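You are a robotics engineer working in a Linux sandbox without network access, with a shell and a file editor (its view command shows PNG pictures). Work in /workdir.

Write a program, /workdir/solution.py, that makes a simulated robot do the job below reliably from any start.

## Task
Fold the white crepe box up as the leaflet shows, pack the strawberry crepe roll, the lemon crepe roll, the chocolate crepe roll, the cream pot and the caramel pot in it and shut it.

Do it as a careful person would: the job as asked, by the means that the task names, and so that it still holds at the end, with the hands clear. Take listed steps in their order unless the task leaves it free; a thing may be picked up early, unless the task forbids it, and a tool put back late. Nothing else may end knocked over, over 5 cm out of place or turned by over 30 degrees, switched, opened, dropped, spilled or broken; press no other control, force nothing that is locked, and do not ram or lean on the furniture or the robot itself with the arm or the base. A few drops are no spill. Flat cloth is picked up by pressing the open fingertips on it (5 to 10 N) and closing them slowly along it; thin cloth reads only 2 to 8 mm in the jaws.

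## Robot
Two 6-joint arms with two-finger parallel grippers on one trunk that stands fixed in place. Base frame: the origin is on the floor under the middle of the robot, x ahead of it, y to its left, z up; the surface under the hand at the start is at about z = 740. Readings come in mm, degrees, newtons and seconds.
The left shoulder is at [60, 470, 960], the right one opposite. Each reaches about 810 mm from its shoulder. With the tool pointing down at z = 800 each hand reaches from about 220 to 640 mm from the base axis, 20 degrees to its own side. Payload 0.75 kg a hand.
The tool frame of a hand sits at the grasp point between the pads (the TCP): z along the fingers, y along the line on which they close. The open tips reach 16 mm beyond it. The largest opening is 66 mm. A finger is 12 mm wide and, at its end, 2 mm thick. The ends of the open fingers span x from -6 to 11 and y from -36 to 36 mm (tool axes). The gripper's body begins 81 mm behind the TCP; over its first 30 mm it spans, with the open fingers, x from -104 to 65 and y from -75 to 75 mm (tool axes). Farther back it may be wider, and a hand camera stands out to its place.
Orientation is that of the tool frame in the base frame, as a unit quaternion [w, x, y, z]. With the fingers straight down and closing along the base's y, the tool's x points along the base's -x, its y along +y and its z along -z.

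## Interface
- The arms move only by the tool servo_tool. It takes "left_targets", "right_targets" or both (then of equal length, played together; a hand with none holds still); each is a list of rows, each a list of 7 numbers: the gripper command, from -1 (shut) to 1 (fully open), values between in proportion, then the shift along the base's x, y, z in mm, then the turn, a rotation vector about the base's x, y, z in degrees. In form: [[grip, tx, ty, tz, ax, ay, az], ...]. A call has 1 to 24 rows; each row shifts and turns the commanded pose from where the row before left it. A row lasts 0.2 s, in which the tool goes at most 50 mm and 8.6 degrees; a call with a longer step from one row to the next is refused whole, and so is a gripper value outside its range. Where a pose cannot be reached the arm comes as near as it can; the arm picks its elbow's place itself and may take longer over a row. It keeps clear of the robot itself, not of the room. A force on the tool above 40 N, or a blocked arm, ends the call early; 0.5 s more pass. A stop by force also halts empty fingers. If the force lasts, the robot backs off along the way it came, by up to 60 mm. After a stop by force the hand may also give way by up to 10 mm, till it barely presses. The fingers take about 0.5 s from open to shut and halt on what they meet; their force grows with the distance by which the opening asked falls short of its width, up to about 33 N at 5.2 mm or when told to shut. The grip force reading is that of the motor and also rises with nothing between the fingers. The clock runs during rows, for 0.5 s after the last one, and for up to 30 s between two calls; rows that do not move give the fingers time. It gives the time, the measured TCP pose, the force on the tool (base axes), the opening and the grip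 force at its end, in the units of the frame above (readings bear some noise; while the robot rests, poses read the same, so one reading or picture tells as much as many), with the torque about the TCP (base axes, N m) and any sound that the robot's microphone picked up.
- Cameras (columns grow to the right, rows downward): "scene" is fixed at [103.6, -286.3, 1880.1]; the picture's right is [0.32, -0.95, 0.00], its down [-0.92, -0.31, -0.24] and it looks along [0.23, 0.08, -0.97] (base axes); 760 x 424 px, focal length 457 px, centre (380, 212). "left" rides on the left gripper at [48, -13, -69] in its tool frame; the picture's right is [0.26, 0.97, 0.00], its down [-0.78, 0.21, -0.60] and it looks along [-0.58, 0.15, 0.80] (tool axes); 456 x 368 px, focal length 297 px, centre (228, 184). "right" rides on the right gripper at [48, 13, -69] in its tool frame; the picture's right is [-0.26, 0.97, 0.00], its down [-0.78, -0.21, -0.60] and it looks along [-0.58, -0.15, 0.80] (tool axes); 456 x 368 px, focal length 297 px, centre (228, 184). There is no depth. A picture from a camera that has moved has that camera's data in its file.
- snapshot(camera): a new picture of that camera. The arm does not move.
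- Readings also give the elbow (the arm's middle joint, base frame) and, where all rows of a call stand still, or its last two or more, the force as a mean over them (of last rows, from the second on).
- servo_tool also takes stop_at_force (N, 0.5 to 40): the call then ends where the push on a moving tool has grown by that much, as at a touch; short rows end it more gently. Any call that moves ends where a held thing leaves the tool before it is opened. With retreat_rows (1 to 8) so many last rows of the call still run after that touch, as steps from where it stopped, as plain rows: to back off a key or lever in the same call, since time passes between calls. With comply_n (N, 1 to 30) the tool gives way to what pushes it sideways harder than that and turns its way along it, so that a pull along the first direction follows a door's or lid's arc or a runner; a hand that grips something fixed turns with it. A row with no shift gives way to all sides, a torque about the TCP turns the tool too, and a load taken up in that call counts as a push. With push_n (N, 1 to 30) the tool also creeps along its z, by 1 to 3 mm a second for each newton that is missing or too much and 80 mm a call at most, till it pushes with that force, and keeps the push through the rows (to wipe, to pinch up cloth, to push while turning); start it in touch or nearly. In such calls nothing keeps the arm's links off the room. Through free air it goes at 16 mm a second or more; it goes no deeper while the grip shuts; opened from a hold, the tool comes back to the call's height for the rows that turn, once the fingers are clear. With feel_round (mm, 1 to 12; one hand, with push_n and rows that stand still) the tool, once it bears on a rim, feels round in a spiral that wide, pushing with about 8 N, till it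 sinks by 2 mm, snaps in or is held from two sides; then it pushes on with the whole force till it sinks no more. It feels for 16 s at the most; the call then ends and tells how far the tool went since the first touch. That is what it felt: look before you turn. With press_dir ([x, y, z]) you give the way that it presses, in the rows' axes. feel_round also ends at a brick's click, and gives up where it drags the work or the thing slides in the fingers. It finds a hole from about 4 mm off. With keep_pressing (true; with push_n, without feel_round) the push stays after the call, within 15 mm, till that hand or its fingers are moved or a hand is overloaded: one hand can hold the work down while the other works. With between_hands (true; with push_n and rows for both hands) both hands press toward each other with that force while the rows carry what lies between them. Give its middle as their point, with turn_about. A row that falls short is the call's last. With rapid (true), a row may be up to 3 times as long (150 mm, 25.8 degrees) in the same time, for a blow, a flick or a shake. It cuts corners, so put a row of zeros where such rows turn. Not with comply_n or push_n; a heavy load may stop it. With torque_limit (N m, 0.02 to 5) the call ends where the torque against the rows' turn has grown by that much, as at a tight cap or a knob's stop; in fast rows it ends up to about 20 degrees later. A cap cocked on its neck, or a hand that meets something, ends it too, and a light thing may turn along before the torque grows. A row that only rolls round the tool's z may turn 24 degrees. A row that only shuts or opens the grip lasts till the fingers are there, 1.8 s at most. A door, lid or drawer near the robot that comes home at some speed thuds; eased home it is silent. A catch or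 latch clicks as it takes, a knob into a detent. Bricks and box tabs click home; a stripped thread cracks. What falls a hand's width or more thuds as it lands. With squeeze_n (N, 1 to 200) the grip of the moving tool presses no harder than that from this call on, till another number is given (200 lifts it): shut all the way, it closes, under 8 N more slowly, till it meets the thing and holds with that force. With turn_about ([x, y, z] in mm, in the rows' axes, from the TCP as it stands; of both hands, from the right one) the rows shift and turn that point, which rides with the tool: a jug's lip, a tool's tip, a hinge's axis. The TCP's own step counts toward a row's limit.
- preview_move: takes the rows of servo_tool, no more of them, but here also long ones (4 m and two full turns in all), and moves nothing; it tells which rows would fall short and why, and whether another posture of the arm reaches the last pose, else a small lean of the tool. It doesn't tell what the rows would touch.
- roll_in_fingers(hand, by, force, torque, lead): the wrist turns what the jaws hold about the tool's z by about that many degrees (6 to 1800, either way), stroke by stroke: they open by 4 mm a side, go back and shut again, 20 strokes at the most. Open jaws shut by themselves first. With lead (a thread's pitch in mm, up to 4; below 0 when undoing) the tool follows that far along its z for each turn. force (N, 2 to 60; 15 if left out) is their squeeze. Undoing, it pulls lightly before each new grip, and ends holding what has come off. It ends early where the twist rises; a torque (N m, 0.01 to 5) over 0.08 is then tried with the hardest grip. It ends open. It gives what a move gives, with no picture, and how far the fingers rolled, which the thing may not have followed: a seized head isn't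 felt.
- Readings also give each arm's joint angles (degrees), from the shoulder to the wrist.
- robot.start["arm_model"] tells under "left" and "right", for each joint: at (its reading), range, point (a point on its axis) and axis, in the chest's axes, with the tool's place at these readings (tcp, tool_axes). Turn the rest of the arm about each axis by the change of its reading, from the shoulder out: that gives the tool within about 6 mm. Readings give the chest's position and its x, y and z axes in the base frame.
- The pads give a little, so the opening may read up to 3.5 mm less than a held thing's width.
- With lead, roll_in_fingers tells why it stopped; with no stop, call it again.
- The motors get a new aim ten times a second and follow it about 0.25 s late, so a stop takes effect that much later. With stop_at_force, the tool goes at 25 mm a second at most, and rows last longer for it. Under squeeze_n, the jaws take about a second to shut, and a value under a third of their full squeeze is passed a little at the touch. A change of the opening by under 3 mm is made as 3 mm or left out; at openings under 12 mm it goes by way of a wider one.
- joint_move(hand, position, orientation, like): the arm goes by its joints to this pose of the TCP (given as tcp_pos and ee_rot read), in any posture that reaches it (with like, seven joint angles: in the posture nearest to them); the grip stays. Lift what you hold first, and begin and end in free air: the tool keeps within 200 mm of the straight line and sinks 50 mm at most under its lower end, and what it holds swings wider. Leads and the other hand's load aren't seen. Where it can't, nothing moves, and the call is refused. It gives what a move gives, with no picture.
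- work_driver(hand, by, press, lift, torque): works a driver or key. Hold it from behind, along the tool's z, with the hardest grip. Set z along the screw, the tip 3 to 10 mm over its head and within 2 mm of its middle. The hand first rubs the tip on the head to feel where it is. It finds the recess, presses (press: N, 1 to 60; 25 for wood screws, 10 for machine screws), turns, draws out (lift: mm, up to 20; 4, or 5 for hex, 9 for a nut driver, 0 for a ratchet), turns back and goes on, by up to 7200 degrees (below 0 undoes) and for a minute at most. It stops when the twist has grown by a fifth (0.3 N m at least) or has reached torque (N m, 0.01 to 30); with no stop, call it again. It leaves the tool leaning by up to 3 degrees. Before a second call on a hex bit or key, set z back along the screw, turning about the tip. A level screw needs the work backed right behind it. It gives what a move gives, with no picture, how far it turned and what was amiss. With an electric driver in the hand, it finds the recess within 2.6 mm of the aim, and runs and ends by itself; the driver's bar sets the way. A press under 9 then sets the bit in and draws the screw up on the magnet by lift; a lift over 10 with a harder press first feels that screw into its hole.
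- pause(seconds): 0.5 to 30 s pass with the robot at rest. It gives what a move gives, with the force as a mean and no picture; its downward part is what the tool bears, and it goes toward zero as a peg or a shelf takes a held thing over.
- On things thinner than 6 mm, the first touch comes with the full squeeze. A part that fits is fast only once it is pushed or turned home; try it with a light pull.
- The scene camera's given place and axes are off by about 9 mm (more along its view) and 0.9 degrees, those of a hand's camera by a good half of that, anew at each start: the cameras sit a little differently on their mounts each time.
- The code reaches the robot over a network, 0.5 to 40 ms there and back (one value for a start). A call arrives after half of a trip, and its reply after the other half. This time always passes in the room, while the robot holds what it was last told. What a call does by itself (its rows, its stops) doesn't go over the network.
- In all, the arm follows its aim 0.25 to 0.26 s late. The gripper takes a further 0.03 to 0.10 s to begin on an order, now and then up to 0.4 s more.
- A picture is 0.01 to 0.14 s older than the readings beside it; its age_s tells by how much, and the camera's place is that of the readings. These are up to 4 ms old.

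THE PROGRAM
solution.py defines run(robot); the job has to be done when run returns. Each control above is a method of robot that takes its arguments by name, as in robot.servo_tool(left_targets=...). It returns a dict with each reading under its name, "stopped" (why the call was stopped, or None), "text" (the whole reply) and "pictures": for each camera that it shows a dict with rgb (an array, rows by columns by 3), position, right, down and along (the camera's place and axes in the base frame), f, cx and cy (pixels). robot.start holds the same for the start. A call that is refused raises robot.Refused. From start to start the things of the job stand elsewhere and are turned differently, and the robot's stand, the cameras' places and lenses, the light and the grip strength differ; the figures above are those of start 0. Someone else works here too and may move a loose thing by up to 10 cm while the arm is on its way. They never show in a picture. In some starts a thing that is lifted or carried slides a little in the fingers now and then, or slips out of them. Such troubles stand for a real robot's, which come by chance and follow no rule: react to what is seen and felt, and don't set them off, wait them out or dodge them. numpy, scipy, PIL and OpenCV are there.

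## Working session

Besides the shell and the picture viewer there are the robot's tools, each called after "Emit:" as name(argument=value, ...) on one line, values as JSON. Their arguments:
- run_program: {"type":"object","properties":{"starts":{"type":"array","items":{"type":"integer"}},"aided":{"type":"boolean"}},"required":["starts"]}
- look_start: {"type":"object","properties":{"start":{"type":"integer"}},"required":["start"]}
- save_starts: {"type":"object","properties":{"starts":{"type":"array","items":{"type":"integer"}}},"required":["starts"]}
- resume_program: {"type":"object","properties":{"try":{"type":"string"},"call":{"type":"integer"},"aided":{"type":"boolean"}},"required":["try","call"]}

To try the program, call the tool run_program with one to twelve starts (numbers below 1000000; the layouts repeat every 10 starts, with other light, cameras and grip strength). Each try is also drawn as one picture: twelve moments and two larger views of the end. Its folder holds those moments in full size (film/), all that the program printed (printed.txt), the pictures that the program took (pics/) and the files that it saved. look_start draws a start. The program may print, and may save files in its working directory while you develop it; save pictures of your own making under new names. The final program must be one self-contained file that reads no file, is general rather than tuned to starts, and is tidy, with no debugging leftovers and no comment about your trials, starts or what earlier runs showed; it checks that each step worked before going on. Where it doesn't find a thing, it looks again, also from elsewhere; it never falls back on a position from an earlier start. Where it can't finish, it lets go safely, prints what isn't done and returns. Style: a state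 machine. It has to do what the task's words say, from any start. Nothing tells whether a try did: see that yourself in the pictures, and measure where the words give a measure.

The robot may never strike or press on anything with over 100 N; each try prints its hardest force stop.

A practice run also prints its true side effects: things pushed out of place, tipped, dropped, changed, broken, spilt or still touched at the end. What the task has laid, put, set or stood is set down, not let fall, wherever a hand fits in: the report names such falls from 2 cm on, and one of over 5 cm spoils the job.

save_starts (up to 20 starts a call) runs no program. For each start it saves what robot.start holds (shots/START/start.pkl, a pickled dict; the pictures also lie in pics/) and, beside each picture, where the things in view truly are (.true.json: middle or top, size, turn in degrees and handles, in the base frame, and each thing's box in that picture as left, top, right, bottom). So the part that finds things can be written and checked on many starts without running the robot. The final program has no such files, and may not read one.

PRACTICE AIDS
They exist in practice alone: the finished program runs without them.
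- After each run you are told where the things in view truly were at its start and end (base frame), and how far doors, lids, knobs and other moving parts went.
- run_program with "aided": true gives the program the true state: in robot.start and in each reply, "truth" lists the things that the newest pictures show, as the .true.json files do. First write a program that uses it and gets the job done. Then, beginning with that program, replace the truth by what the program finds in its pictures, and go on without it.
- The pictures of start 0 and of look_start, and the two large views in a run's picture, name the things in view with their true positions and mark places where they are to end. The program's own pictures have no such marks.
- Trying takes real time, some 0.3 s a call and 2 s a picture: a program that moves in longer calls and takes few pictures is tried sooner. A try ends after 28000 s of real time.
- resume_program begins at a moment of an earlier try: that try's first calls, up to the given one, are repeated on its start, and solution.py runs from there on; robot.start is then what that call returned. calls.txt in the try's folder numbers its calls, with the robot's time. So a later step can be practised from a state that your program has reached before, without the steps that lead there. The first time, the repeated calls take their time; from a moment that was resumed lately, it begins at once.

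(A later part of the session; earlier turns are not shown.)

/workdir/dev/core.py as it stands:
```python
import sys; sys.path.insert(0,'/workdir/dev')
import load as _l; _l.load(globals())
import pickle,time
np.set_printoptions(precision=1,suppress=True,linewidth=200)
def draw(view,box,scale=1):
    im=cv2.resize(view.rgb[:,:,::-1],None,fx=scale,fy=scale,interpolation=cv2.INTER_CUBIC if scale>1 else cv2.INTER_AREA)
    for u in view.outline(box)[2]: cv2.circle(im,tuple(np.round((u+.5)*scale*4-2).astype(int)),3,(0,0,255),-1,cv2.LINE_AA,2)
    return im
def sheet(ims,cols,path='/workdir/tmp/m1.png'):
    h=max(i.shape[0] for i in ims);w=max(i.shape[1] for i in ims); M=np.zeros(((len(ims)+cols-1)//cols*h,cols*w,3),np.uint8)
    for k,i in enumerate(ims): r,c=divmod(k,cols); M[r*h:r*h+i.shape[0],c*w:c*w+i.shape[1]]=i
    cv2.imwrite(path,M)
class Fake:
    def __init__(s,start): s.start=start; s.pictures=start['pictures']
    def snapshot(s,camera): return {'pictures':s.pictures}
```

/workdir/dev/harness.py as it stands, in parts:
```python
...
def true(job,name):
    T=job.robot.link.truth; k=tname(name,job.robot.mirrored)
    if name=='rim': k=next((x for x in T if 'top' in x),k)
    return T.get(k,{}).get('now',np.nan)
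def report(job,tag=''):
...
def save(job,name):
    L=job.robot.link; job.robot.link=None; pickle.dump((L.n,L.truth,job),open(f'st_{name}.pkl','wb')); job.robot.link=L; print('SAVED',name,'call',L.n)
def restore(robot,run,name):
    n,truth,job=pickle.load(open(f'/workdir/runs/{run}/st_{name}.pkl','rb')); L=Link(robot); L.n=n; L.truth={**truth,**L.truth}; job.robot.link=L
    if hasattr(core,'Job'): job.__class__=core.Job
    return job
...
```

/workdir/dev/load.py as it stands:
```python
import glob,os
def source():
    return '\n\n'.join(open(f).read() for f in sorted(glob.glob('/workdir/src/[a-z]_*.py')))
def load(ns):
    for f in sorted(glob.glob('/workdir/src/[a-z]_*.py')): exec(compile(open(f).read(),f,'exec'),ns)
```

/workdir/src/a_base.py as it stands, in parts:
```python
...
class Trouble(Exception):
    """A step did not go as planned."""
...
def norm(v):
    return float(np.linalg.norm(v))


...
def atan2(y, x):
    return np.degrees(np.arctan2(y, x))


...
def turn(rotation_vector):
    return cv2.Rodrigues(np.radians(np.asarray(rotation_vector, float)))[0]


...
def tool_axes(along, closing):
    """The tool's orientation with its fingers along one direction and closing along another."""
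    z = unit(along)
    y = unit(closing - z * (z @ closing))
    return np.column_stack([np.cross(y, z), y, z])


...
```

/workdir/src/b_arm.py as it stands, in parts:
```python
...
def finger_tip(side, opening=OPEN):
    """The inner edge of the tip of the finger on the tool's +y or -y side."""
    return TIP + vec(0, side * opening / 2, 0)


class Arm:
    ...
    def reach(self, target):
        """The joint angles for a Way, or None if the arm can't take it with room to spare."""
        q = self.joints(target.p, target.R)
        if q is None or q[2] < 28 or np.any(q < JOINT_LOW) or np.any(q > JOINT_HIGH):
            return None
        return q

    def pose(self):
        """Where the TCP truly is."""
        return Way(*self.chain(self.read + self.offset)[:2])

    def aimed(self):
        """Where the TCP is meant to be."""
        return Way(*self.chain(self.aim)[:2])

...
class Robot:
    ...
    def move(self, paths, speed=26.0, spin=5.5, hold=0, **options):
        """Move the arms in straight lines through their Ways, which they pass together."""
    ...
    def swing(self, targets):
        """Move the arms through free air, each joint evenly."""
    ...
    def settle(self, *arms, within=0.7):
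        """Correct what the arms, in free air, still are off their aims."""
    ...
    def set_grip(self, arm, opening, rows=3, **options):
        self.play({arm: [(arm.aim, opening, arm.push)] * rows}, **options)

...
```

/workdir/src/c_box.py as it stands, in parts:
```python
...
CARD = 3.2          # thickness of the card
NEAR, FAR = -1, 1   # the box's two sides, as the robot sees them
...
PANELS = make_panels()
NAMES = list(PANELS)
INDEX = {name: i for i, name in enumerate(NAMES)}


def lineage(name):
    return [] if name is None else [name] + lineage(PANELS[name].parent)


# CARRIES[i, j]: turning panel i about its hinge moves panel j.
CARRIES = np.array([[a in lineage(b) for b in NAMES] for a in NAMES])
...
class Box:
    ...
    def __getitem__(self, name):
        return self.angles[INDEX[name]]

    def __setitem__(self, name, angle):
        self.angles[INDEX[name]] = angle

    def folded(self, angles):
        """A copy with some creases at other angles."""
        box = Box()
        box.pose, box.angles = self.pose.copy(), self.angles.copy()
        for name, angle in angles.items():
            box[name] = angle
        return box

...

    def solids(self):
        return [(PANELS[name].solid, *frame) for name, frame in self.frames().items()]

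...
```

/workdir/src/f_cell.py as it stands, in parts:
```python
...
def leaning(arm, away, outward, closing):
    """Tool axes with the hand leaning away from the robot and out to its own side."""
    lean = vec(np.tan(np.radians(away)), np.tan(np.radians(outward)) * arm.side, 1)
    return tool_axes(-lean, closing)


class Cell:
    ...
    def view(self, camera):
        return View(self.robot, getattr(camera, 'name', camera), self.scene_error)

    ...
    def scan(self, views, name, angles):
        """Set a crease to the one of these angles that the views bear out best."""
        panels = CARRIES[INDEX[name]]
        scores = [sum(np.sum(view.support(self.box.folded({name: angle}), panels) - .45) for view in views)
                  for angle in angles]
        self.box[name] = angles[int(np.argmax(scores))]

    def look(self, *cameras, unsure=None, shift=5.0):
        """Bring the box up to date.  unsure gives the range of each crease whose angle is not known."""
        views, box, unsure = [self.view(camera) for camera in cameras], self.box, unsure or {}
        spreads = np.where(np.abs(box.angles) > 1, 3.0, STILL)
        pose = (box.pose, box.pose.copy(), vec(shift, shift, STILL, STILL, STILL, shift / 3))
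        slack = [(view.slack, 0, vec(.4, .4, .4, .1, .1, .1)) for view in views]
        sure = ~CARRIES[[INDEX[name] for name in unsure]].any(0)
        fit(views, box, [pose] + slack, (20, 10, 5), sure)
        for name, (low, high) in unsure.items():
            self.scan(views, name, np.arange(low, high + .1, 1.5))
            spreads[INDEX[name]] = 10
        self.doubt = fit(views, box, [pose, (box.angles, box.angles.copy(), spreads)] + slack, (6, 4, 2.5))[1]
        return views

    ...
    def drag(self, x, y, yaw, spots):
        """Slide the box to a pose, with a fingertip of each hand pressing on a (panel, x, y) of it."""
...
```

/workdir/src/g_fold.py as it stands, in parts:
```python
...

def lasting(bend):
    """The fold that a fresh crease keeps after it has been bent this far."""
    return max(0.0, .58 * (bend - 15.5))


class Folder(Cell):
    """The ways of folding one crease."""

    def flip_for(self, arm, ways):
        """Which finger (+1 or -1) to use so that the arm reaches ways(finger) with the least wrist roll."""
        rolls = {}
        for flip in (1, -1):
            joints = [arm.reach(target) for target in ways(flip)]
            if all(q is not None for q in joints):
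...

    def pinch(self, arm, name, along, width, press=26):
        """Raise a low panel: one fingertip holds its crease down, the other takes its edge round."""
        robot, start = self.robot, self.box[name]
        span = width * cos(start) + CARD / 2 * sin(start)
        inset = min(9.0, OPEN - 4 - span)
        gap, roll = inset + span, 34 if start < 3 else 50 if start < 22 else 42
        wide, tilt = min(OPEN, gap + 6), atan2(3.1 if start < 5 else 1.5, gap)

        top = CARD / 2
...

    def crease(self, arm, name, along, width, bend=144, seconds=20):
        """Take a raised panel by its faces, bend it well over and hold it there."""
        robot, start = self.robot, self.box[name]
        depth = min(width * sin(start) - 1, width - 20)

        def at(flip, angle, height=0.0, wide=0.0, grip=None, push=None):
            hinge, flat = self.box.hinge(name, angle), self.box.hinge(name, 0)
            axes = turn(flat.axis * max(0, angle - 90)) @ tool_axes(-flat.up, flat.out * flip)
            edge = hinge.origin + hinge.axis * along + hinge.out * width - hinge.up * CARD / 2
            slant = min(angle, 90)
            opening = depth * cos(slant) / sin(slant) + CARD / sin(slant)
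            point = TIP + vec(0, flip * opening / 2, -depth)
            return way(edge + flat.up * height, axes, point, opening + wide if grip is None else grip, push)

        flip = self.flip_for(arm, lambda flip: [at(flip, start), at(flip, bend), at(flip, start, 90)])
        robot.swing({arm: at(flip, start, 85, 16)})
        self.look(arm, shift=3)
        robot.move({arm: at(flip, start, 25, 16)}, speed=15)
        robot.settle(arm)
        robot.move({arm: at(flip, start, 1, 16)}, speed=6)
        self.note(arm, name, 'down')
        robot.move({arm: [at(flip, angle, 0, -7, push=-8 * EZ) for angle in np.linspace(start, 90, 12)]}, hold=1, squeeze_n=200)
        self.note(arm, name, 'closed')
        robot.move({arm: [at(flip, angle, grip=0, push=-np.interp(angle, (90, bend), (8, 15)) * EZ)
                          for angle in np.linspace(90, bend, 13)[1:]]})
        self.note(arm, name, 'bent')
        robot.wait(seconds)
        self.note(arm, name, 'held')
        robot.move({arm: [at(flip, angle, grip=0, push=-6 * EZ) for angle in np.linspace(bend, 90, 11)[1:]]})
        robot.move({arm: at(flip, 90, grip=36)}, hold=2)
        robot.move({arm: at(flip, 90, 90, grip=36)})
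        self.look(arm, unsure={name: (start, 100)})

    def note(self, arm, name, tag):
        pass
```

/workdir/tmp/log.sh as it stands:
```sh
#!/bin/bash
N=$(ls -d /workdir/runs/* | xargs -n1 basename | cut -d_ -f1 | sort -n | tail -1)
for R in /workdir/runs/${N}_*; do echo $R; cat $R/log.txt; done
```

```bash
cd /workdir; python3 - <<'EOF'
p='src/g_fold.py'; s=open(p).read()
a=s.index('    def pinch('); b=s.index('    def crease(')
s=s[:a]+'''    def bear_down(self, arm, target):
        """Land on a Way and press on it as hard as the force limit allows.  Gives its height error."""
        self.robot.move({arm: target._replace(push=-13 * EZ)}, speed=2.5)
        more = np.sqrt(max(0, MOST ** 2 - norm(arm.force[:2]) ** 2)) - arm.force[2]
        self.robot.move({arm: [target._replace(push=-np.clip(13 + share * more, 13, 30) * EZ) for share in (.5, 1)]})
        return arm.pose().p[2] - target.p[2]

    def pinch(self, arm, name, along, width, roll=50):
        """Raise a low panel: one fingertip holds its crease down, the other takes its edge round."""
        robot, start = self.robot, self.box[name]
        span = width * cos(start) + CARD / 2 * sin(start)
        inset = min(9.0, OPEN - 4 - span)
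        gap, top, push = inset + span, CARD / 2 - 1, -27 * EZ
        wide, tilt = min(OPEN, gap + 5), atan2(3.0 if start < 5 else 1.5, gap)

        def at(flip, lean, opening=gap, height=0.0, grip=None, push=None):
            flat = self.box.hinge(name, 0)
            slid = np.clip(gap - 2.5 - opening, 0, inset) - max(0, opening - gap) / 2
            foot = flat.origin + flat.axis * along + flat.out * (slid - inset) + flat.up * (top + height)
            axes = turn(flat.axis * (lean - tilt)) @ tool_axes(-flat.up, flat.out * flip)
            return way(foot, axes, finger_tip(-flip, opening), grip, push)

        flip = self.flip_for(arm, lambda flip: [at(flip, 0), at(flip, roll), at(flip, 0, height=90)])
        above = lambda: at(flip, 0, wide, 70 + width * sin(start) / 2, wide)
        if norm(arm.aimed().p - above().p) > 30:
            robot.swing({arm: above()})
            self.look(arm, shift=3)
        robot.move({arm: at(flip, 0, wide, 9, wide)}, speed=15)
        robot.settle(arm)
        top += self.bear_down(arm, at(flip, 0, wide))
        self.note(arm, name, 'landed')
        try:
            robot.set_grip(arm, gap - 12, 6, squeeze_n=12)
            held = arm.opening
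            self.note(arm, name, 'squeezed')
            robot.move({arm: [at(flip, lean, held, push=push) for lean in np.linspace(0, 16, 5)[1:]] +
                        [at(flip, lean, held - lean / 12, grip=gap - 16, push=push) for lean in np.linspace(20, roll, 8)]},
                       squeeze_n=12 if start < 3 else 14)
            self.note(arm, name, 'rolled')
            back = max(0, lasting(start + roll) - start)
            robot.move({arm: [at(flip, lean, arm.opening, push=push * .7) for lean in np.linspace(roll, back, 8)[1:]]})
        except Slipped:
            back = 0
        robot.move({arm: at(flip, back, arm.opening, 5, arm.opening + 9)}, hold=1, squeeze_n=200)
        robot.move({arm: [at(flip, back / 2, wide, 14, wide), above()]}, speed=18)
        self.box[name] = lasting(start * 1.4 + roll)
        self.look(arm, unsure={name: (start - 3, self.box[name] + 12)})

'''+s[b:]
s=s.replace("bend=144, seconds=20","bend=141, seconds=20")
s=s.replace('''    def note(self''','''    def fold_ears(self, side, bend=152):
        """Take both ears of a side wall by their faces and bend each well in, while the other holds the box."""
        robot, ears = self.robot, {self.left: ('front ear', side), self.right: ('back ear', side)}
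        starts = {arm: self.box[name] for arm, name in ears.items()}

        def at(arm, flip, angle, height=0.0, grip=None):
            hinge, rise = self.box.hinge(ears[arm], angle), self.box.hinge(('side', side)).out
            axes = tool_axes(-rise, np.cross(hinge.out, rise) * flip)
            return way(hinge.origin + hinge.out * 38 + rise * (7 + height), axes, grip=grip)

        flips = {arm: self.flip_for(arm, lambda flip: [at(arm, flip, angle, height) for angle in np.linspace(starts[arm], bend, 9)
                                                       for height in (0, 60 * (angle < 95))]) for arm in ears}
        robot.swing({arm: at(arm, flips[arm], starts[arm], 65, 40) for arm in ears})
        self.look(*ears, shift=3)
        robot.move({arm: at(arm, flips[arm], starts[arm]) for arm in ears}, speed=15)
        robot.settle(*ears)
        robot.move({arm: at(arm, flips[arm], starts[arm], grip=0) for arm in ears}, hold=3, squeeze_n=200)
        for arm, name in ears.items():
            robot.move({arm: [at(arm, flips[arm], angle) for angle in np.linspace(starts[arm], bend, 23)[1:]]}, spin=8, hold=2)
            self.note(arm, name, 'bent')
            robot.move({arm: [at(arm, flips[arm], angle) for angle in np.linspace(bend, lasting(bend), 11)[1:]]}, spin=8)
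            self.box[name] = lasting(bend)
        robot.move({arm: at(arm, flips[arm], lasting(bend), grip=26) for arm in ears}, hold=2)
        robot.move({arm: at(arm, flips[arm], lasting(bend), 65) for arm in ears}, speed=18)
        self.look(*ears, unsure={name: (-10, 100) for name in ears.values()})

    def note(self''')
open(p,'w').write(s)
EOF
cat > tmp/reach2.py <<'EOF'
import sys; sys.path.insert(0,'/workdir/dev')
from core import *
L,R=Arm('left'),Arm('right')
for x,y in ((375,0),(375,20),(360,20),(390,0),(360,50),(345,60)):
  box=Box(x,y); box['side',1]=box['side',-1]=83; out=[]
  for s in (NEAR,FAR):
    for arm,n in ((L,'front ear'),(R,'back ear')):
      for flip in (1,-1):
        ok=[];q6=[]
        for a in range(0,161,8):
            h=box.hinge((n,s),a); rise=box.hinge(('side',s)).out
            axes=tool_axes(-rise,np.cross(h.out,rise)*flip)
            q=arm.reach(way(h.origin+h.out*38+rise*7,axes))
            if q is None or (q6 and abs(q[5]-q6[-1])>40): break
            ok.append(a); q6.append(q[5])
        out.append(f'{s}{n[0]}{flip}:{ok[-1] if ok else None}({q6[0]:.0f},{q6[-1]:.0f})' if ok else '-')
  print(x,y,*out)
print(axes[:,0]@h.out)
EOF
python3 tmp/reach2.py
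```

```text
375 0 -1f1:144(-22,-166) -1f-1:160(158,-1) -1b1:144(-22,-166) -1b-1:160(158,-1) 1f1:160(-55,112) 1f-1:40(125,167) 1b1:160(-55,112) 1b-1:40(125,167)
375 20 -1f1:144(-23,-167) -1f-1:160(157,-1) -1b1:144(-21,-165) -1b-1:160(159,0) 1f1:160(-57,110) 1f-1:40(123,165) 1b1:144(-53,98) 1b-1:40(127,169)
360 20 -1f1:152(-20,-172) -1f-1:160(159,1) -1b1:152(-18,-171) -1b-1:160(161,2) 1f1:160(-56,111) 1f-1:40(124,166) 1b1:160(-52,115) 1b-1:40(127,169)
390 0 -1f1:144(-24,-168) -1f-1:160(156,-2) -1b1:144(-24,-168) -1b-1:160(156,-2) 1f1:152(-55,104) 1f-1:40(124,166) 1b1:152(-55,104) 1b-1:40(124,166)
360 50 -1f1:144(-22,-166) -1f-1:160(158,-0) -1b1:152(-17,-170) -1b-1:160(162,3) 1f1:160(-59,108) 1f-1:48(121,172) 1b1:128(-50,85) 1b-1:32(130,164)
345 60 -1f1:152(-20,-171) -1f-1:160(160,1) -1b1:152(-15,-168) -1b-1:160(165,5) 1f1:160(-59,108) 1f-1:48(121,171) 1b1:128(-48,87) 1b-1:32(132,165)
-1.0
```

```bash
cd /workdir; python3 - <<'EOF'
p='src/c_box.py'; s=open(p).read()
s=s.replace('''INDEX = {name: i for i, name in enumerate(NAMES)}
''','''INDEX = {name: i for i, name in enumerate(NAMES)}
WIDTH = {'side': 52.9, 'wing': 43.4, 'flap': 44.4, 'roll': 50.3}


def creases(name):
    """The creases behind a name: 'roll' is the rim and the inner wall, bent alike."""
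    return ['rim', 'inner'] if name == 'roll' else [name]
''')
s=s.replace('''        return self.angles[INDEX[name]]
''','''        return sum(self.angles[INDEX[crease]] for crease in creases(name))
''')
s=s.replace('''        self.angles[INDEX[name]] = angle
''','''        for crease in creases(name):
            self.angles[INDEX[crease]] = angle / len(creases(name))
''')
s=s.replace('''    def solids(self):
        return [(PANELS''','''    def root(self, name):
        """A panel's first crease, as it lies when flat."""
        return self.hinge(creases(name)[0], 0)

    def lip(self, name, angle):
        """The middle of the outer face's free edge, with the panel folded this far."""
        hinge = self.folded({name: angle}).hinge(creases(name)[-1])
        return hinge.origin + hinge.out * WIDTH[name[0] if type(name) is tuple else name] - hinge.up * CARD / 2

    def solids(self):
        return [(PANELS''')
open(p,'w').write(s)
p='src/f_cell.py'; s=open(p).read()
s=s.replace("panels = CARRIES[INDEX[name]]","panels = CARRIES[INDEX[creases(name)[0]]]")
s=s.replace("sure = ~CARRIES[[INDEX[name] for name in unsure]].any(0)","sure = ~CARRIES[[INDEX[creases(name)[0]] for name in unsure]].any(0)")
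s=s.replace("spreads[INDEX[name]] = 10","spreads[INDEX[creases(name)[-1]]] = 10")
open(p,'w').write(s)
p='src/g_fold.py'; s=open(p).read()
s=s.replace('''def lasting(bend):
    """The fold that a fresh crease keeps after it has been bent this far."""
    return max(0.0, .58 * (bend - 15.5))
''','''def lasting(bend, name=None):
    """The fold that a fresh crease keeps after it has been bent this far."""
    return max(0.0, .58 * (bend - 15.5 * len(creases(name))))


def spring(bend, kept=0.0):
    """The moment, in N mm, with which a wall's crease resists at this bend."""
    return 20 * max(0.0, bend - max(kept, lasting(bend)))
''')
s=s.replace("def pinch(self, arm, name, along, width, roll=50):","def pinch(self, arm, name, along, roll=50):")
s=s.replace('''        span = width * cos(start) + CARD / 2 * sin(start)
''','''        flat = self.box.root(name)
        span, rise = np.array([flat.out, flat.up]) @ (self.box.lip(name, start) - flat.origin)
''')
s=s.replace("            flat = self.box.hinge(name, 0)\n            slid","            flat = self.box.root(name)\n            slid")
s=s.replace("70 + width * sin(start) / 2","70 + rise / 2")
s=s.replace("lasting(start + roll) - start","lasting(start + roll, name) - start").replace("lasting(start * 1.4 + roll)","lasting(start * 1.4 + roll, name)")
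s=s.replace("def crease(self, arm, name, along, width, bend=141, seconds=20):","def crease(self, arm, name, along, bend=141, seconds=20):")
s=s.replace("        depth = min(width * sin(start) - 1, width - 20)\n","        depth = min(self.box.lip(name, start)[2] - TABLE - 2, self.box.lip(name, 90)[2] - TABLE - 22)\n")
s=s.replace("hinge, flat = self.box.hinge(name, angle), self.box.hinge(name, 0)","flat = self.box.root(name)")
s=s.replace("edge = hinge.origin + hinge.axis * along + hinge.out * width - hinge.up * CARD / 2","edge = self.box.lip(name, angle) + flat.axis * along")
s=s.replace("        self.look(arm, unsure={name: (start, 100)})","        self.box[name] = lasting(bend, name) + 10\n        self.look(arm, unsure={name: (start, 100)})")
s=s.replace("bend=152","bend=143").replace("for angle in np.linspace(starts[arm], bend, 23)[1:]]}, spin=8, hold=2)","for angle in np.linspace(starts[arm], bend, 21)[1:]]}, spin=8, hold=4)")
s=s.replace('''        def at(arm, flip, angle, height=0.0, grip=None):''','''        def at(arm, angle, height=0.0, grip=None):''').replace("np.cross(hinge.out, rise) * flip","np.cross(hinge.out, rise)")
a=s.index("        flips = {arm"); b=s.index("        robot.swing({arm: at(arm, flips")
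s=s[:a]+s[b:]
s=s.replace("at(arm, flips[arm], ","at(arm, ")
s=s.replace('''    def note(self''','''    def raise_side(self, arm, name, along, bend=141, seconds=20):
        """Take a flat panel up and crease it so that it stays near upright."""
        for _ in range(6):
            if self.box[name] > 19:
                return self.crease(arm, name, along, bend, seconds)
            self.pinch(arm, name, along)
        raise Trouble(f'the {name} does not come up')

    def hold_base(self):
        """Pin the base down with the right hand's fingertips.  Gives the Way that keeps it so."""
        arm, up = self.right, self.box.axes
        axes = up @ leaning(arm, 0, 33, EY)
        at = lambda height: way(self.box.at(0, -20, CARD + height), axes, grip=0)
        self.robot.swing({arm: at(90)})
        self.robot.move({arm: at(9)}, speed=15)
        self.robot.settle(arm)
        self.bear_down(arm, at(-1))
        arm.aim, arm.sense = arm.read + arm.offset, np.zeros(6)
        return arm.aimed()

    def roll_front(self):
        """Stand the front wall up against the ears, and fold the inner wall down over them into its slots."""
        robot, box, arm = self.robot, self.box, self.left
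        outward = box.axes[:, 1]

        def along(angle):
            return outward * cos(angle) + EZ * sin(angle)

        def lower_tip(place, lean, opening=OPEN, grip=OPEN, push=ZERO):
            return way(place, tool_axes(-along(90 - lean), outward), finger_tip(1, opening), grip, push)

        def on_wall(angle, radius, proud):
            return box.at(0, 106.5, CARD / 2) + along(angle) * radius + along(angle - 90) * proud

        def play(path, **options):
            braces = [hold._replace(push=-27 * EZ - .7 * outward * (step.push @ outward)) for step in path]
            robot.move({arm: path, self.right: braces}, **options)

        hold = self.hold_base()
        robot.swing({arm: lower_tip(on_wall(0, 70, 0) + along(45) * 85, 45)})
        self.look(arm, shift=3)
        robot.move({arm: lower_tip(on_wall(0, 70, -7), 45)}, speed=15)
        robot.settle(arm)
        play([lower_tip(on_wall(0, radius, 1), 45, push=-3 * EZ) for radius in (66, 57)], speed=3)
        self.note(arm, FRONT, 'under')
        lift = lambda angle, kept: lower_tip(on_wall(angle, 55.5, .3), 45, push=along(angle + 115) * spring(angle, kept) / 50)
        for a in (0, 25, 50):
            play([lift(angle, 0) for angle in np.arange(a + 5, a + 26, 5)])
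            self.note(arm, FRONT, 'lifted')
        play([lift(angle, 34) for angle in np.arange(69, 20, -6)] + [lower_tip(on_wall(22, 47, 1.6), 52)], hold=1)
        box['front'] = 34
        self.look(arm, unsure={'front': (0, 50)})
        kept = box['front']
        press = lambda angle: along(angle + 100) * spring(angle, kept) / 46
        for a in (30, 50, 70):
            play([lower_tip(on_wall(angle, 47, 1.6), np.interp(angle, (50, 90), (52, 42)), push=press(angle))
                  for angle in np.arange(a + 4, a + 21, 4)])
            self.note(arm, FRONT, 'up')
        self.hold = hold
        self.note(self.right, [], 'holder')

    def note(self''')
s=s.replace("class Folder(Cell):","FRONT = ['front', 'rim', 'inner', ('side', NEAR), ('side', FAR), ('front ear', NEAR), ('front ear', FAR)]\n\n\nclass Folder(Cell):")
open(p,'w').write(s)
p='dev/harness.py'; s=open(p).read()
s=s.replace("    T=job.robot.link.truth; k=tname","    if name=='roll': return round(true(job,'rim')+true(job,'inner'),1)\n    T=job.robot.link.truth; k=tname")
s=s.replace("    if name=='rim': k=next((x for x in T if 'top' in x),k)\n","")
open(p,'w').write(s)
EOF
cat > solution.py <<'EOF'
import sys; sys.path.insert(0,'/workdir/dev')
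from harness import *
@experiment
def run(robot):
    j=restore(robot,'048_start3','creased1'); r=j.robot; L,R=r.arms
    j.raise_side(L,'roll',-18); save(j,'roll')
    j.drag(372,0,0,{L:('base',0,30),R:('lid',0,-260)}); j.look(L,R,shift=10); save(j,'placed2')
    j.fold_ears(NEAR); j.fold_ears(FAR); save(j,'ears')
EOF
```

```text
(no output)
```

Emit:
resume_program(try="048_start3", call=146, aided=true)

```text
start 3: the program ran to its end; ended at 399 s after 85 calls; force stops 0; side effects: none; picture: runs/049_start3/film.png
truly, at the start (base frame, mm): white crepe box middle [446.0, 94.0, 741.0], turned -174.0 degrees; strawberry crepe roll middle [510.0, 460.0, 750.0], turned 2.0 degrees; white crepe box inside top [446.0, 93.0, 743.0], turned -174.0 degrees; lemon crepe roll middle [376.0, 347.0, 750.0], turned 18.0 degrees; chocolate crepe roll middle [641.0, -338.0, 750.0], turned 161.0 degrees; cream pot middle [482.0, -394.0, 750.0], turned 10.0 degrees; caramel pot middle [545.0, -498.0, 750.0], turned -169.0 degrees; white crepe box right side middle [319.0, 81.0, 741.0], turned to 0.0 degrees (shut 90.0, open 0.0); white crepe box right back ear middle [332.0, -51.0, 741.0], turned to 0.0 degrees (shut 90.0, open 0.0); white crepe box right lid wing middle [356.0, -181.0, 741.0], turned to 0.0 degrees (shut 90.0, open 0.0); white crepe box right front ear middle [305.0, 213.0, 741.0], turned to -0.0 degrees (shut 90.0, open 0.0); white crepe box back wall middle [460.0, -38.0, 741.0], turned to -0.0 degrees (shut 90.0, open 0.0); white crepe box front wall middle [433.0, 227.0, 741.0], turned to -0.0 degrees (shut 90.0, open 0.0); white crepe box lid middle [473.0, -166.0, 741.0], turned to 0.0 degrees (shut 90.0, open 0.0);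 white crepe box wall top middle [430.0, 257.0, 741.0], turned to -0.0 degrees (shut 90.0, open 0.0); white crepe box inner wall middle [427.0, 286.0, 741.0], turned to 0.0 degrees (shut 90.0, open 0.0)
truly, at the end (base frame, mm): white crepe box middle [376.0, 5.0, 742.0], turned 180.0 degrees; strawberry crepe roll middle [510.0, 460.0, 750.0], turned 2.0 degrees; white crepe box inside top [376.0, 3.0, 743.0], turned 180.0 degrees; lemon crepe roll middle [375.0, 350.0, 750.0], turned 16.0 degrees; chocolate crepe roll middle [641.0, -338.0, 750.0], turned 161.0 degrees; cream pot middle [483.0, -406.0, 750.0], turned 21.0 degrees; caramel pot middle [545.0, -498.0, 750.0], turned -169.0 degrees; white crepe box left back ear middle [451.0, -107.0, 770.0], turned to 73.4 degrees (shut 90.0, open 0.0); white crepe box left front ear middle [452.0, 115.0, 770.0], turned to 74.9 degrees (shut 90.0, open 0.0); white crepe box inner wall middle [377.0, 178.0, 768.0], turned to 72.0 degrees (shut 90.0, open 0.0); white crepe box back wall middle [375.0, -128.0, 742.0], turned to -0.0 degrees (shut 90.0, open 0.0); white crepe box front wall middle [377.0, 138.0, 742.0], turned to 0.3 degrees (shut 90.0, open 0.0); white crepe box left side middle [480.0, 4.0, 768.0], turned to 85.3 degrees (shut 90.0, open 0.0); white crepe box wall top middle [377.0, 168.0, 742.0], turned to 4.0 degrees (shut 90.0, open 0.0); white crepe box right back ear middle [298.0, -105.0, 772.0], turned to 75.5 degrees (shut 90.0, open 0.0); white crepe box right front ear middle [299.0, 118.0, 772.0], turned to 71.1 degrees (shut 90.0, open 0.0)
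truly, parts that move: white crepe box right side turns from 90 (shut) to 0 (open) degrees: 0 at the start, 0 to 136.2 on the way, 81.5 at the end; white crepe box right back ear turns from 90 (shut) to 0 (open) degrees: 0 at the start, -3.4 to 144.1 on the way, 75.5 at the end; white crepe box right lid wing turns from 90 (shut) to 0 (open) degrees: 0 at the start, 0 to 0.5 on the way, 0.5 at the end; white crepe box right front ear turns from 90 (shut) to 0 (open) degrees: -0 at the start, -3.4 to 140.2 on the way, 71.1 at the end; white crepe box back wall turns from 90 (shut) to 0 (open) degrees: -0 at the start, -0.7 to 1.9 on the way, -0 at the end; white crepe box front wall turns from 90 (shut) to 0 (open) degrees: -0 at the start, -1.4 to 2 on the way, 0.3 at the end; white crepe box lid turns from 90 (shut) to 0 (open) degrees: 0 at the start, 0 to 0.1 on the way, 0.1 at the end; white crepe box wall top turns from 90 (shut) to 0 (open) degrees: -0 at the start, -1.3 to 14.9 on the way, 4 at the end
```

```bash
cd /workdir; tmp/log.sh
```

```text
/workdir/runs/049_start3
[148 t238] look l65:0.69 box [407.2  93.7   4.8] [403.0, 95.0, 742.0] -176.0  sN=83/80 beN=0/-1 sF=85/87 feF=-0/-10 beF=0/-10
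[153] landed l at [373.1 276.8 741.7] err [-0.8 -0.3  1.1] rot [ 0.3 -0.  -0. ] F [-3.4  2.9 33.1] op 65.9 roll=0.0
[154] squeezed l at [373.3 278.9 741.9] err [-0.6  1.8  1.3] rot [0.3 0.2 0.2] F [-7.7  5.2 36.1] op 62.1 roll=0.2
[155] rolled l at [373.7 271.1 763.9] err [-1.   3.7 -0.7] rot [ 1.1 -0.3  0.1] F [-7.3  9.  24. ] op 52.2 roll=53.9
[159 t258] look l64:0.72 box [412.1  88.8   4.6] [405.0, 89.0, 742.0] -176.0  rim=-1/1 inner=7/13 sN=83/80 beN=0/-1 sF=84/87 feF=-0/-10 beF=0/-10
[164] landed l at [376.1 273.8 741.9] err [-3.3  1.5  0.5] rot [-0.2  0.8 -0.5] F [-10.2   6.3  33.6] op 65.3 roll=14.5
[165] squeezed l at [376.4 270.7 742.1] err [-3.  -1.5  0.7] rot [-0.3  0.3 -0.5] F [-5.8  3.4 33.6] op 58.9 roll=15.1
!! 166 ['stopped in row 12 (left hand): the held thing left the tool; the commanded pose is now the measured one']
[169 t279] look l64:0.73 box [413.   87.8   4.4] [406.0, 89.0, 742.0] -176.0  rim=2/1 inner=12/22 sN=83/80 beN=0/-1 sF=83/87 feF=-0/-10 beF=0/-10
[174] landed l at [380.4 270.9 742.1] err [-0.6  0.7  0.7] rot [-0.  0. -0.] F [-2.7  1.6 27.8] op 65.3 roll=23.4
[175] squeezed l at [380.8 264.5 742. ] err [-0.2 -5.7  0.6] rot [-0.4 -0.6  0.3] F [ 1.2 -2.6 26.7] op 51.2 roll=35.7
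[176] rolled l at [382.1 254.  760.7] err [ 0.4 -7.2  0.1] rot [-0.5 -0.5 -1.6] F [-4.5  1.  16.4] op 45.4 roll=88.9
[180 t296] look l61:0.74 box [412.6  83.3   4.7] [407.0, 86.0, 742.0] -176.0  rim=15/4 inner=21/36 sN=83/80 sF=81/87 feF=-0/-10 beF=0/-10
[182 t298] look l62:0.72 box [410.   84.1   4.6] [407.0, 86.0, 742.0] -176.0  rim=16/4 inner=22/36 sN=83/80 sF=79/87 feF=-0/-10 beF=0/-10
[186] down l at [375.2 266.9 743.3] err [-2.2  0.4  0.3] rot [ 0.1  0.2 -0. ] F [0.2 0.1 6.5] op 63.0 roll=39.4
[187] closed l at [373.5 249.2 761.9] err [-5.5  2.6 -4.9] rot [0.8 0.9 0.1] F [-4.4  3.1  2.1] op 1.9 roll=85.1
[188] bent l at [376.9 230.1 752.1] err [-3.6  2.  -8.6] rot [ 0.   0.7 -0.4] F [-6.2  8.6  3.9] op 1.9 roll=136.8
[189] held l at [377.6 229.4 751.6] err [-2.9  1.2 -9.2] rot [ 0.   0.5 -0.5] F [-2.9  3.9  2.3] op 1.9 roll=137.1
[193 t334] look l58:0.64 box [414.9  81.1   5. ] [407.0, 86.0, 741.0] -175.0  rim=36/4 inner=35/72 sN=83/80 sF=80/86 feF=-0/-10 beF=0/-10
SAVED roll call 193
[201 t344] look l31:0.85 r39:1.00 box [372.4   5.6   2.2] [372.0, 8.0, 741.0] -179.0  rim=36/4 inner=35/72 sN=83/80 sF=85/86 feF=-0/-10 beF=0/-10
SAVED placed2 call 201
[204 t348] look l124:0.84 r118:0.91 box [372.1   4.4   1.5] [372.0, 8.0, 741.0] -179.0  rim=36/4 inner=35/72 sN=84/80 sF=85/86 feF=-0/-10 beF=0/-10
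[209] bent l at [293.   78.6 777.2] err [ 5.4  3.6 -0.6] rot [ 1.9 -1.   1.1] F [-4.4 13.8  5.8] op 2.2 feN=140.2
[211] bent r at [290.6 -71.5 777. ] err [-0.7 -1.1 -0.9] rot [ 0.  -0.1 -0.3] F [-4.7 -9.5  1.2] op 1.9 beN=144.1
[216 t372] look l62:0.76 r27:0.66 box [373.9   2.8  -0. ] [372.0, 4.0, 742.0] 180.0  rim=37/4 inner=36/72 sN=82/82 feN=70/71 beN=76/76 sF=85/86 feF=-0/-10 beF=0/-10
[219 t375] look l108:0.82 r111:0.56 box [376.2   2.6  -0.2] [372.0, 4.0, 742.0] 180.0  rim=37/4 inner=36/72 sN=82/82 feN=70/71 beN=76/76 sF=85/86 feF=-0/-10 beF=0/-10
[224] bent l at [459.6  72.8 782.4] err [ 1.3 -2.2  5. ] rot [ 0.3 -2.3 -0.4] F [-11.5  10.9   0. ] op 1.9 feF=144.4
[226] bent r at [454.1 -68.5 777. ] err [-3.6  2.1 -0.4] rot [0.3 0.1 0.4] F [-10.9  -8.5   0.2] op 1.9 beF=141.6
[231 t399] look l60:0.77 r26:0.87 box [378.2   3.2  -0.3] [376.0, 5.0, 742.0] 180.0  rim=38/4 inner=37/72 sN=82/82 feN=70/71 beN=76/76 sF=86/85 feF=75/75 beF=74/73
SAVED ears call 231
```

```bash
cd /workdir; python3 - <<'EOF'
p='src/g_fold.py'; s=open(p).read()
s=s.replace("        robot, start = self.robot, self.box[name]\n        depth =","        robot, start = self.robot, self.box[name]\n        press, lift = (ZERO, 4) if name == 'roll' else (-EZ, 0)\n        depth =")
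s=s.replace("[at(flip, angle, 0, -7, push=-8 * EZ) for","[at(flip, angle, 0, -7, push=8 * press) for")
s=s.replace("[at(flip, angle, grip=0, push=-np.interp(angle, (90, bend), (8, 15)) * EZ)","[at(flip, angle, lift, grip=0, push=np.interp(angle, (90, bend), (8, 15)) * press)")
s=s.replace("[at(flip, angle, grip=0, push=-6 * EZ) for","[at(flip, angle, lift, grip=0, push=6 * press) for")
s=s.replace("if self.box[name] > 19:","if self.box[name] > (11 if name == 'roll' else 19):")
s=s.replace("self.note(arm, name, 'bent')\n        robot.wait","self.note(arm, creases(name), 'bent')\n        robot.wait").replace("self.note(arm, name, 'rolled')","self.note(arm, creases(name), 'rolled')").replace("self.note(arm, name, 'closed')","self.note(arm, creases(name), 'closed')")
s=s.replace("        self.look(arm, unsure={name: (start - 3, self.box[name] + 12)})","        self.look(arm, unsure={name: (start - 3, self.box[name] + 12)})")
open(p,'w').write(s)
EOF
cat > solution.py <<'EOF'
import sys; sys.path.insert(0,'/workdir/dev')
from harness import *
@experiment
def run(robot):
    j=restore(robot,'048_start3','creased1'); r=j.robot; L,R=r.arms
    j.box['front ear',FAR]=j.box['back ear',FAR]=-10
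    j.pinch(L,'roll',-18); j.box['rim']=true(j,'rim'); j.box['inner']=true(j,'inner'); j.crease(L,'roll',-18); save(j,'roll')
    j.drag(372,0,0,{L:('base',0,30),R:('lid',0,-260)}); j.look(L,R,shift=10); save(j,'placed2')
    j.fold_ears(NEAR); j.fold_ears(FAR); save(j,'ears')
    j.roll_front(); save(j,'frontup'); j.view('scene'); j.view(L); j.view(R)
EOF
```

```text
(no output)
```

Emit:
resume_program(try="048_start3", call=146, aided=true)

```text
start 3: the program ran to its end; ended at 244 s after 8 calls; force stops 1, the hardest at 43 N; side effects: none; picture: runs/050_start3/film.png
truly, at the start (base frame, mm): white crepe box middle [446.0, 94.0, 741.0], turned -174.0 degrees; strawberry crepe roll middle [510.0, 460.0, 750.0], turned 2.0 degrees; white crepe box inside top [446.0, 93.0, 743.0], turned -174.0 degrees; lemon crepe roll middle [376.0, 347.0, 750.0], turned 18.0 degrees; chocolate crepe roll middle [641.0, -338.0, 750.0], turned 161.0 degrees; cream pot middle [482.0, -394.0, 750.0], turned 10.0 degrees; caramel pot middle [545.0, -498.0, 750.0], turned -169.0 degrees; white crepe box right side middle [319.0, 81.0, 741.0], turned to 0.0 degrees (shut 90.0, open 0.0); white crepe box right back ear middle [332.0, -51.0, 741.0], turned to 0.0 degrees (shut 90.0, open 0.0); white crepe box right lid wing middle [356.0, -181.0, 741.0], turned to 0.0 degrees (shut 90.0, open 0.0); white crepe box right front ear middle [305.0, 213.0, 741.0], turned to -0.0 degrees (shut 90.0, open 0.0); white crepe box back wall middle [460.0, -38.0, 741.0], turned to -0.0 degrees (shut 90.0, open 0.0); white crepe box front wall middle [433.0, 227.0, 741.0], turned to -0.0 degrees (shut 90.0, open 0.0); white crepe box lid middle [473.0, -166.0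, 741.0], turned to 0.0 degrees (shut 90.0, open 0.0); white crepe box wall top middle [430.0, 257.0, 741.0], turned to -0.0 degrees (shut 90.0, open 0.0); white crepe box inner wall middle [427.0, 286.0, 741.0], turned to 0.0 degrees (shut 90.0, open 0.0)
truly, at the end (base frame, mm): white crepe box middle [403.0, 97.0, 742.0], turned -176.0 degrees; strawberry crepe roll middle [510.0, 460.0, 750.0], turned 2.0 degrees; white crepe box inside top [403.0, 95.0, 743.0], turned -176.0 degrees; lemon crepe roll middle [375.0, 350.0, 750.0], turned 16.0 degrees; chocolate crepe roll middle [641.0, -338.0, 750.0], turned 161.0 degrees; cream pot middle [482.0, -394.0, 750.0], turned 10.0 degrees; caramel pot middle [545.0, -498.0, 750.0], turned -169.0 degrees; white crepe box inner wall middle [388.0, 289.0, 742.0], turned to -0.0 degrees (shut 90.0, open 0.0); white crepe box wall top middle [390.0, 259.0, 742.0], turned to 0.2 degrees (shut 90.0, open 0.0); white crepe box front wall middle [393.0, 230.0, 741.0], turned to -0.0 degrees (shut 90.0, open 0.0); white crepe box right front ear middle [287.0, 220.0, 768.0], turned to -0.9 degrees (shut 90.0, open 0.0); white crepe box left front ear middle [500.0, 237.0, 768.0], turned to -9.8 degrees (shut 90.0, open 0.0); white crepe box right side middle [297.0, 88.0, 768.0], turned to 80.2 degrees (shut 90.0, open 0.0); white crepe box left side middle [506.0, 105.0, 768.0], turned to 86.8 degrees (shut 90.0, open 0.0); white crepe box lid flap middle [433.0, -287.0, 742.0], turned to 0.0 degrees (shut 90.0, open 0.0); white crepe box back wall middle [413.0, -36.0, 741.0], turned to 0.0 degrees (shut 90.0, open 0.0)
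truly, parts that move: white crepe box right side turns from 90 (shut) to 0 (open) degrees: 0 at the start, 0 to 80.2 on the way, 80.2 at the end; white crepe box right back ear turns from 90 (shut) to 0 (open) degrees: 0 at the start, -1.1 to 0 on the way, -1.1 at the end; white crepe box right lid wing turns from 90 (shut) to 0 (open) degrees: 0 at the start, 0 to 0 on the way, 0 at the end; white crepe box right front ear turns from 90 (shut) to 0 (open) degrees: -0 at the start, -0.9 to -0 on the way, -0.9 at the end; white crepe box back wall turns from 90 (shut) to 0 (open) degrees: -0 at the start, -0 to -0 on the way, 0 at the end; white crepe box front wall turns from 90 (shut) to 0 (open) degrees: -0 at the start, -0 to 0.1 on the way, -0 at the end; white crepe box lid turns from 90 (shut) to 0 (open) degrees: 0 at the start, 0 to 0 on the way, 0 at the end; white crepe box wall top turns from 90 (shut) to 0 (open) degrees: -0 at the start, -0.1 to 0.2 on the way, 0.2 at the end
ABORTED
```

```bash
cd /workdir; tmp/log.sh
```

```text
/workdir/runs/050_start3
[148 t238] look l73:0.90 box [406.5  93.6   4.7] [403.0, 95.0, 742.0] -176.0  sN=83/80 beN=0/-1 sF=87/87 feF=-10/-10 beF=-10/-10
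[153] landed l at [372.2 277.9 741.8] err [-1.3  0.8  1.2] rot [0.  0.3 0.5] F [-9.   5.7 34.5] op 65.9 roll=-0.1
!! 154 ['stops so far: 1, the hardest at 43 N', 'stopped in row 1 (left hand): the force on the tool passed its limit at 43 N (the readings are from after the stop); the commanded pose is now the measured one']
robot)
         ~^^^^^^^
  File "solution.py", line 7, in run
    j.pinch(L,'roll',-18); j.box['rim']=true(j,'rim'); j.box['inner']=true(j,'inner'); j.crease(L,'roll',-18); save(j,'roll')
    ~~~~~~~^^^^^^^^^^^^^^
  File "/workdir/src/g_fold.py", line 63, in pinch
    robot.set_grip(arm, gap - 12, 6, squeeze_n=12)
    ~~~~~~~~~~~~~~^^^^^^^^^^^^^^^^^^^^^^^^^^^^^^^^
  File "/workdir/src/b_arm.py", line 250, in set_grip
    self.play({arm: [(arm.aim, opening, arm.push)] * rows}, **options)
    ~~~~~~~~~^^^^^^^^^^^^^^^^^^^^^^^^^^^^^^^^^^^^^^^^^^^^^^^^^^^^^^^^^
  File "/workdir/src/b_arm.py", line 200, in play
    raise (Slipped if 'left the tool' in why else Trouble)(f'the move was stopped: {why}')
core.Trouble: the move was stopped: stopped in row 1 (left hand): the force on the tool passed its limit at 43 N (the readings are from after the stop); the commanded pose is now the measured one
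```

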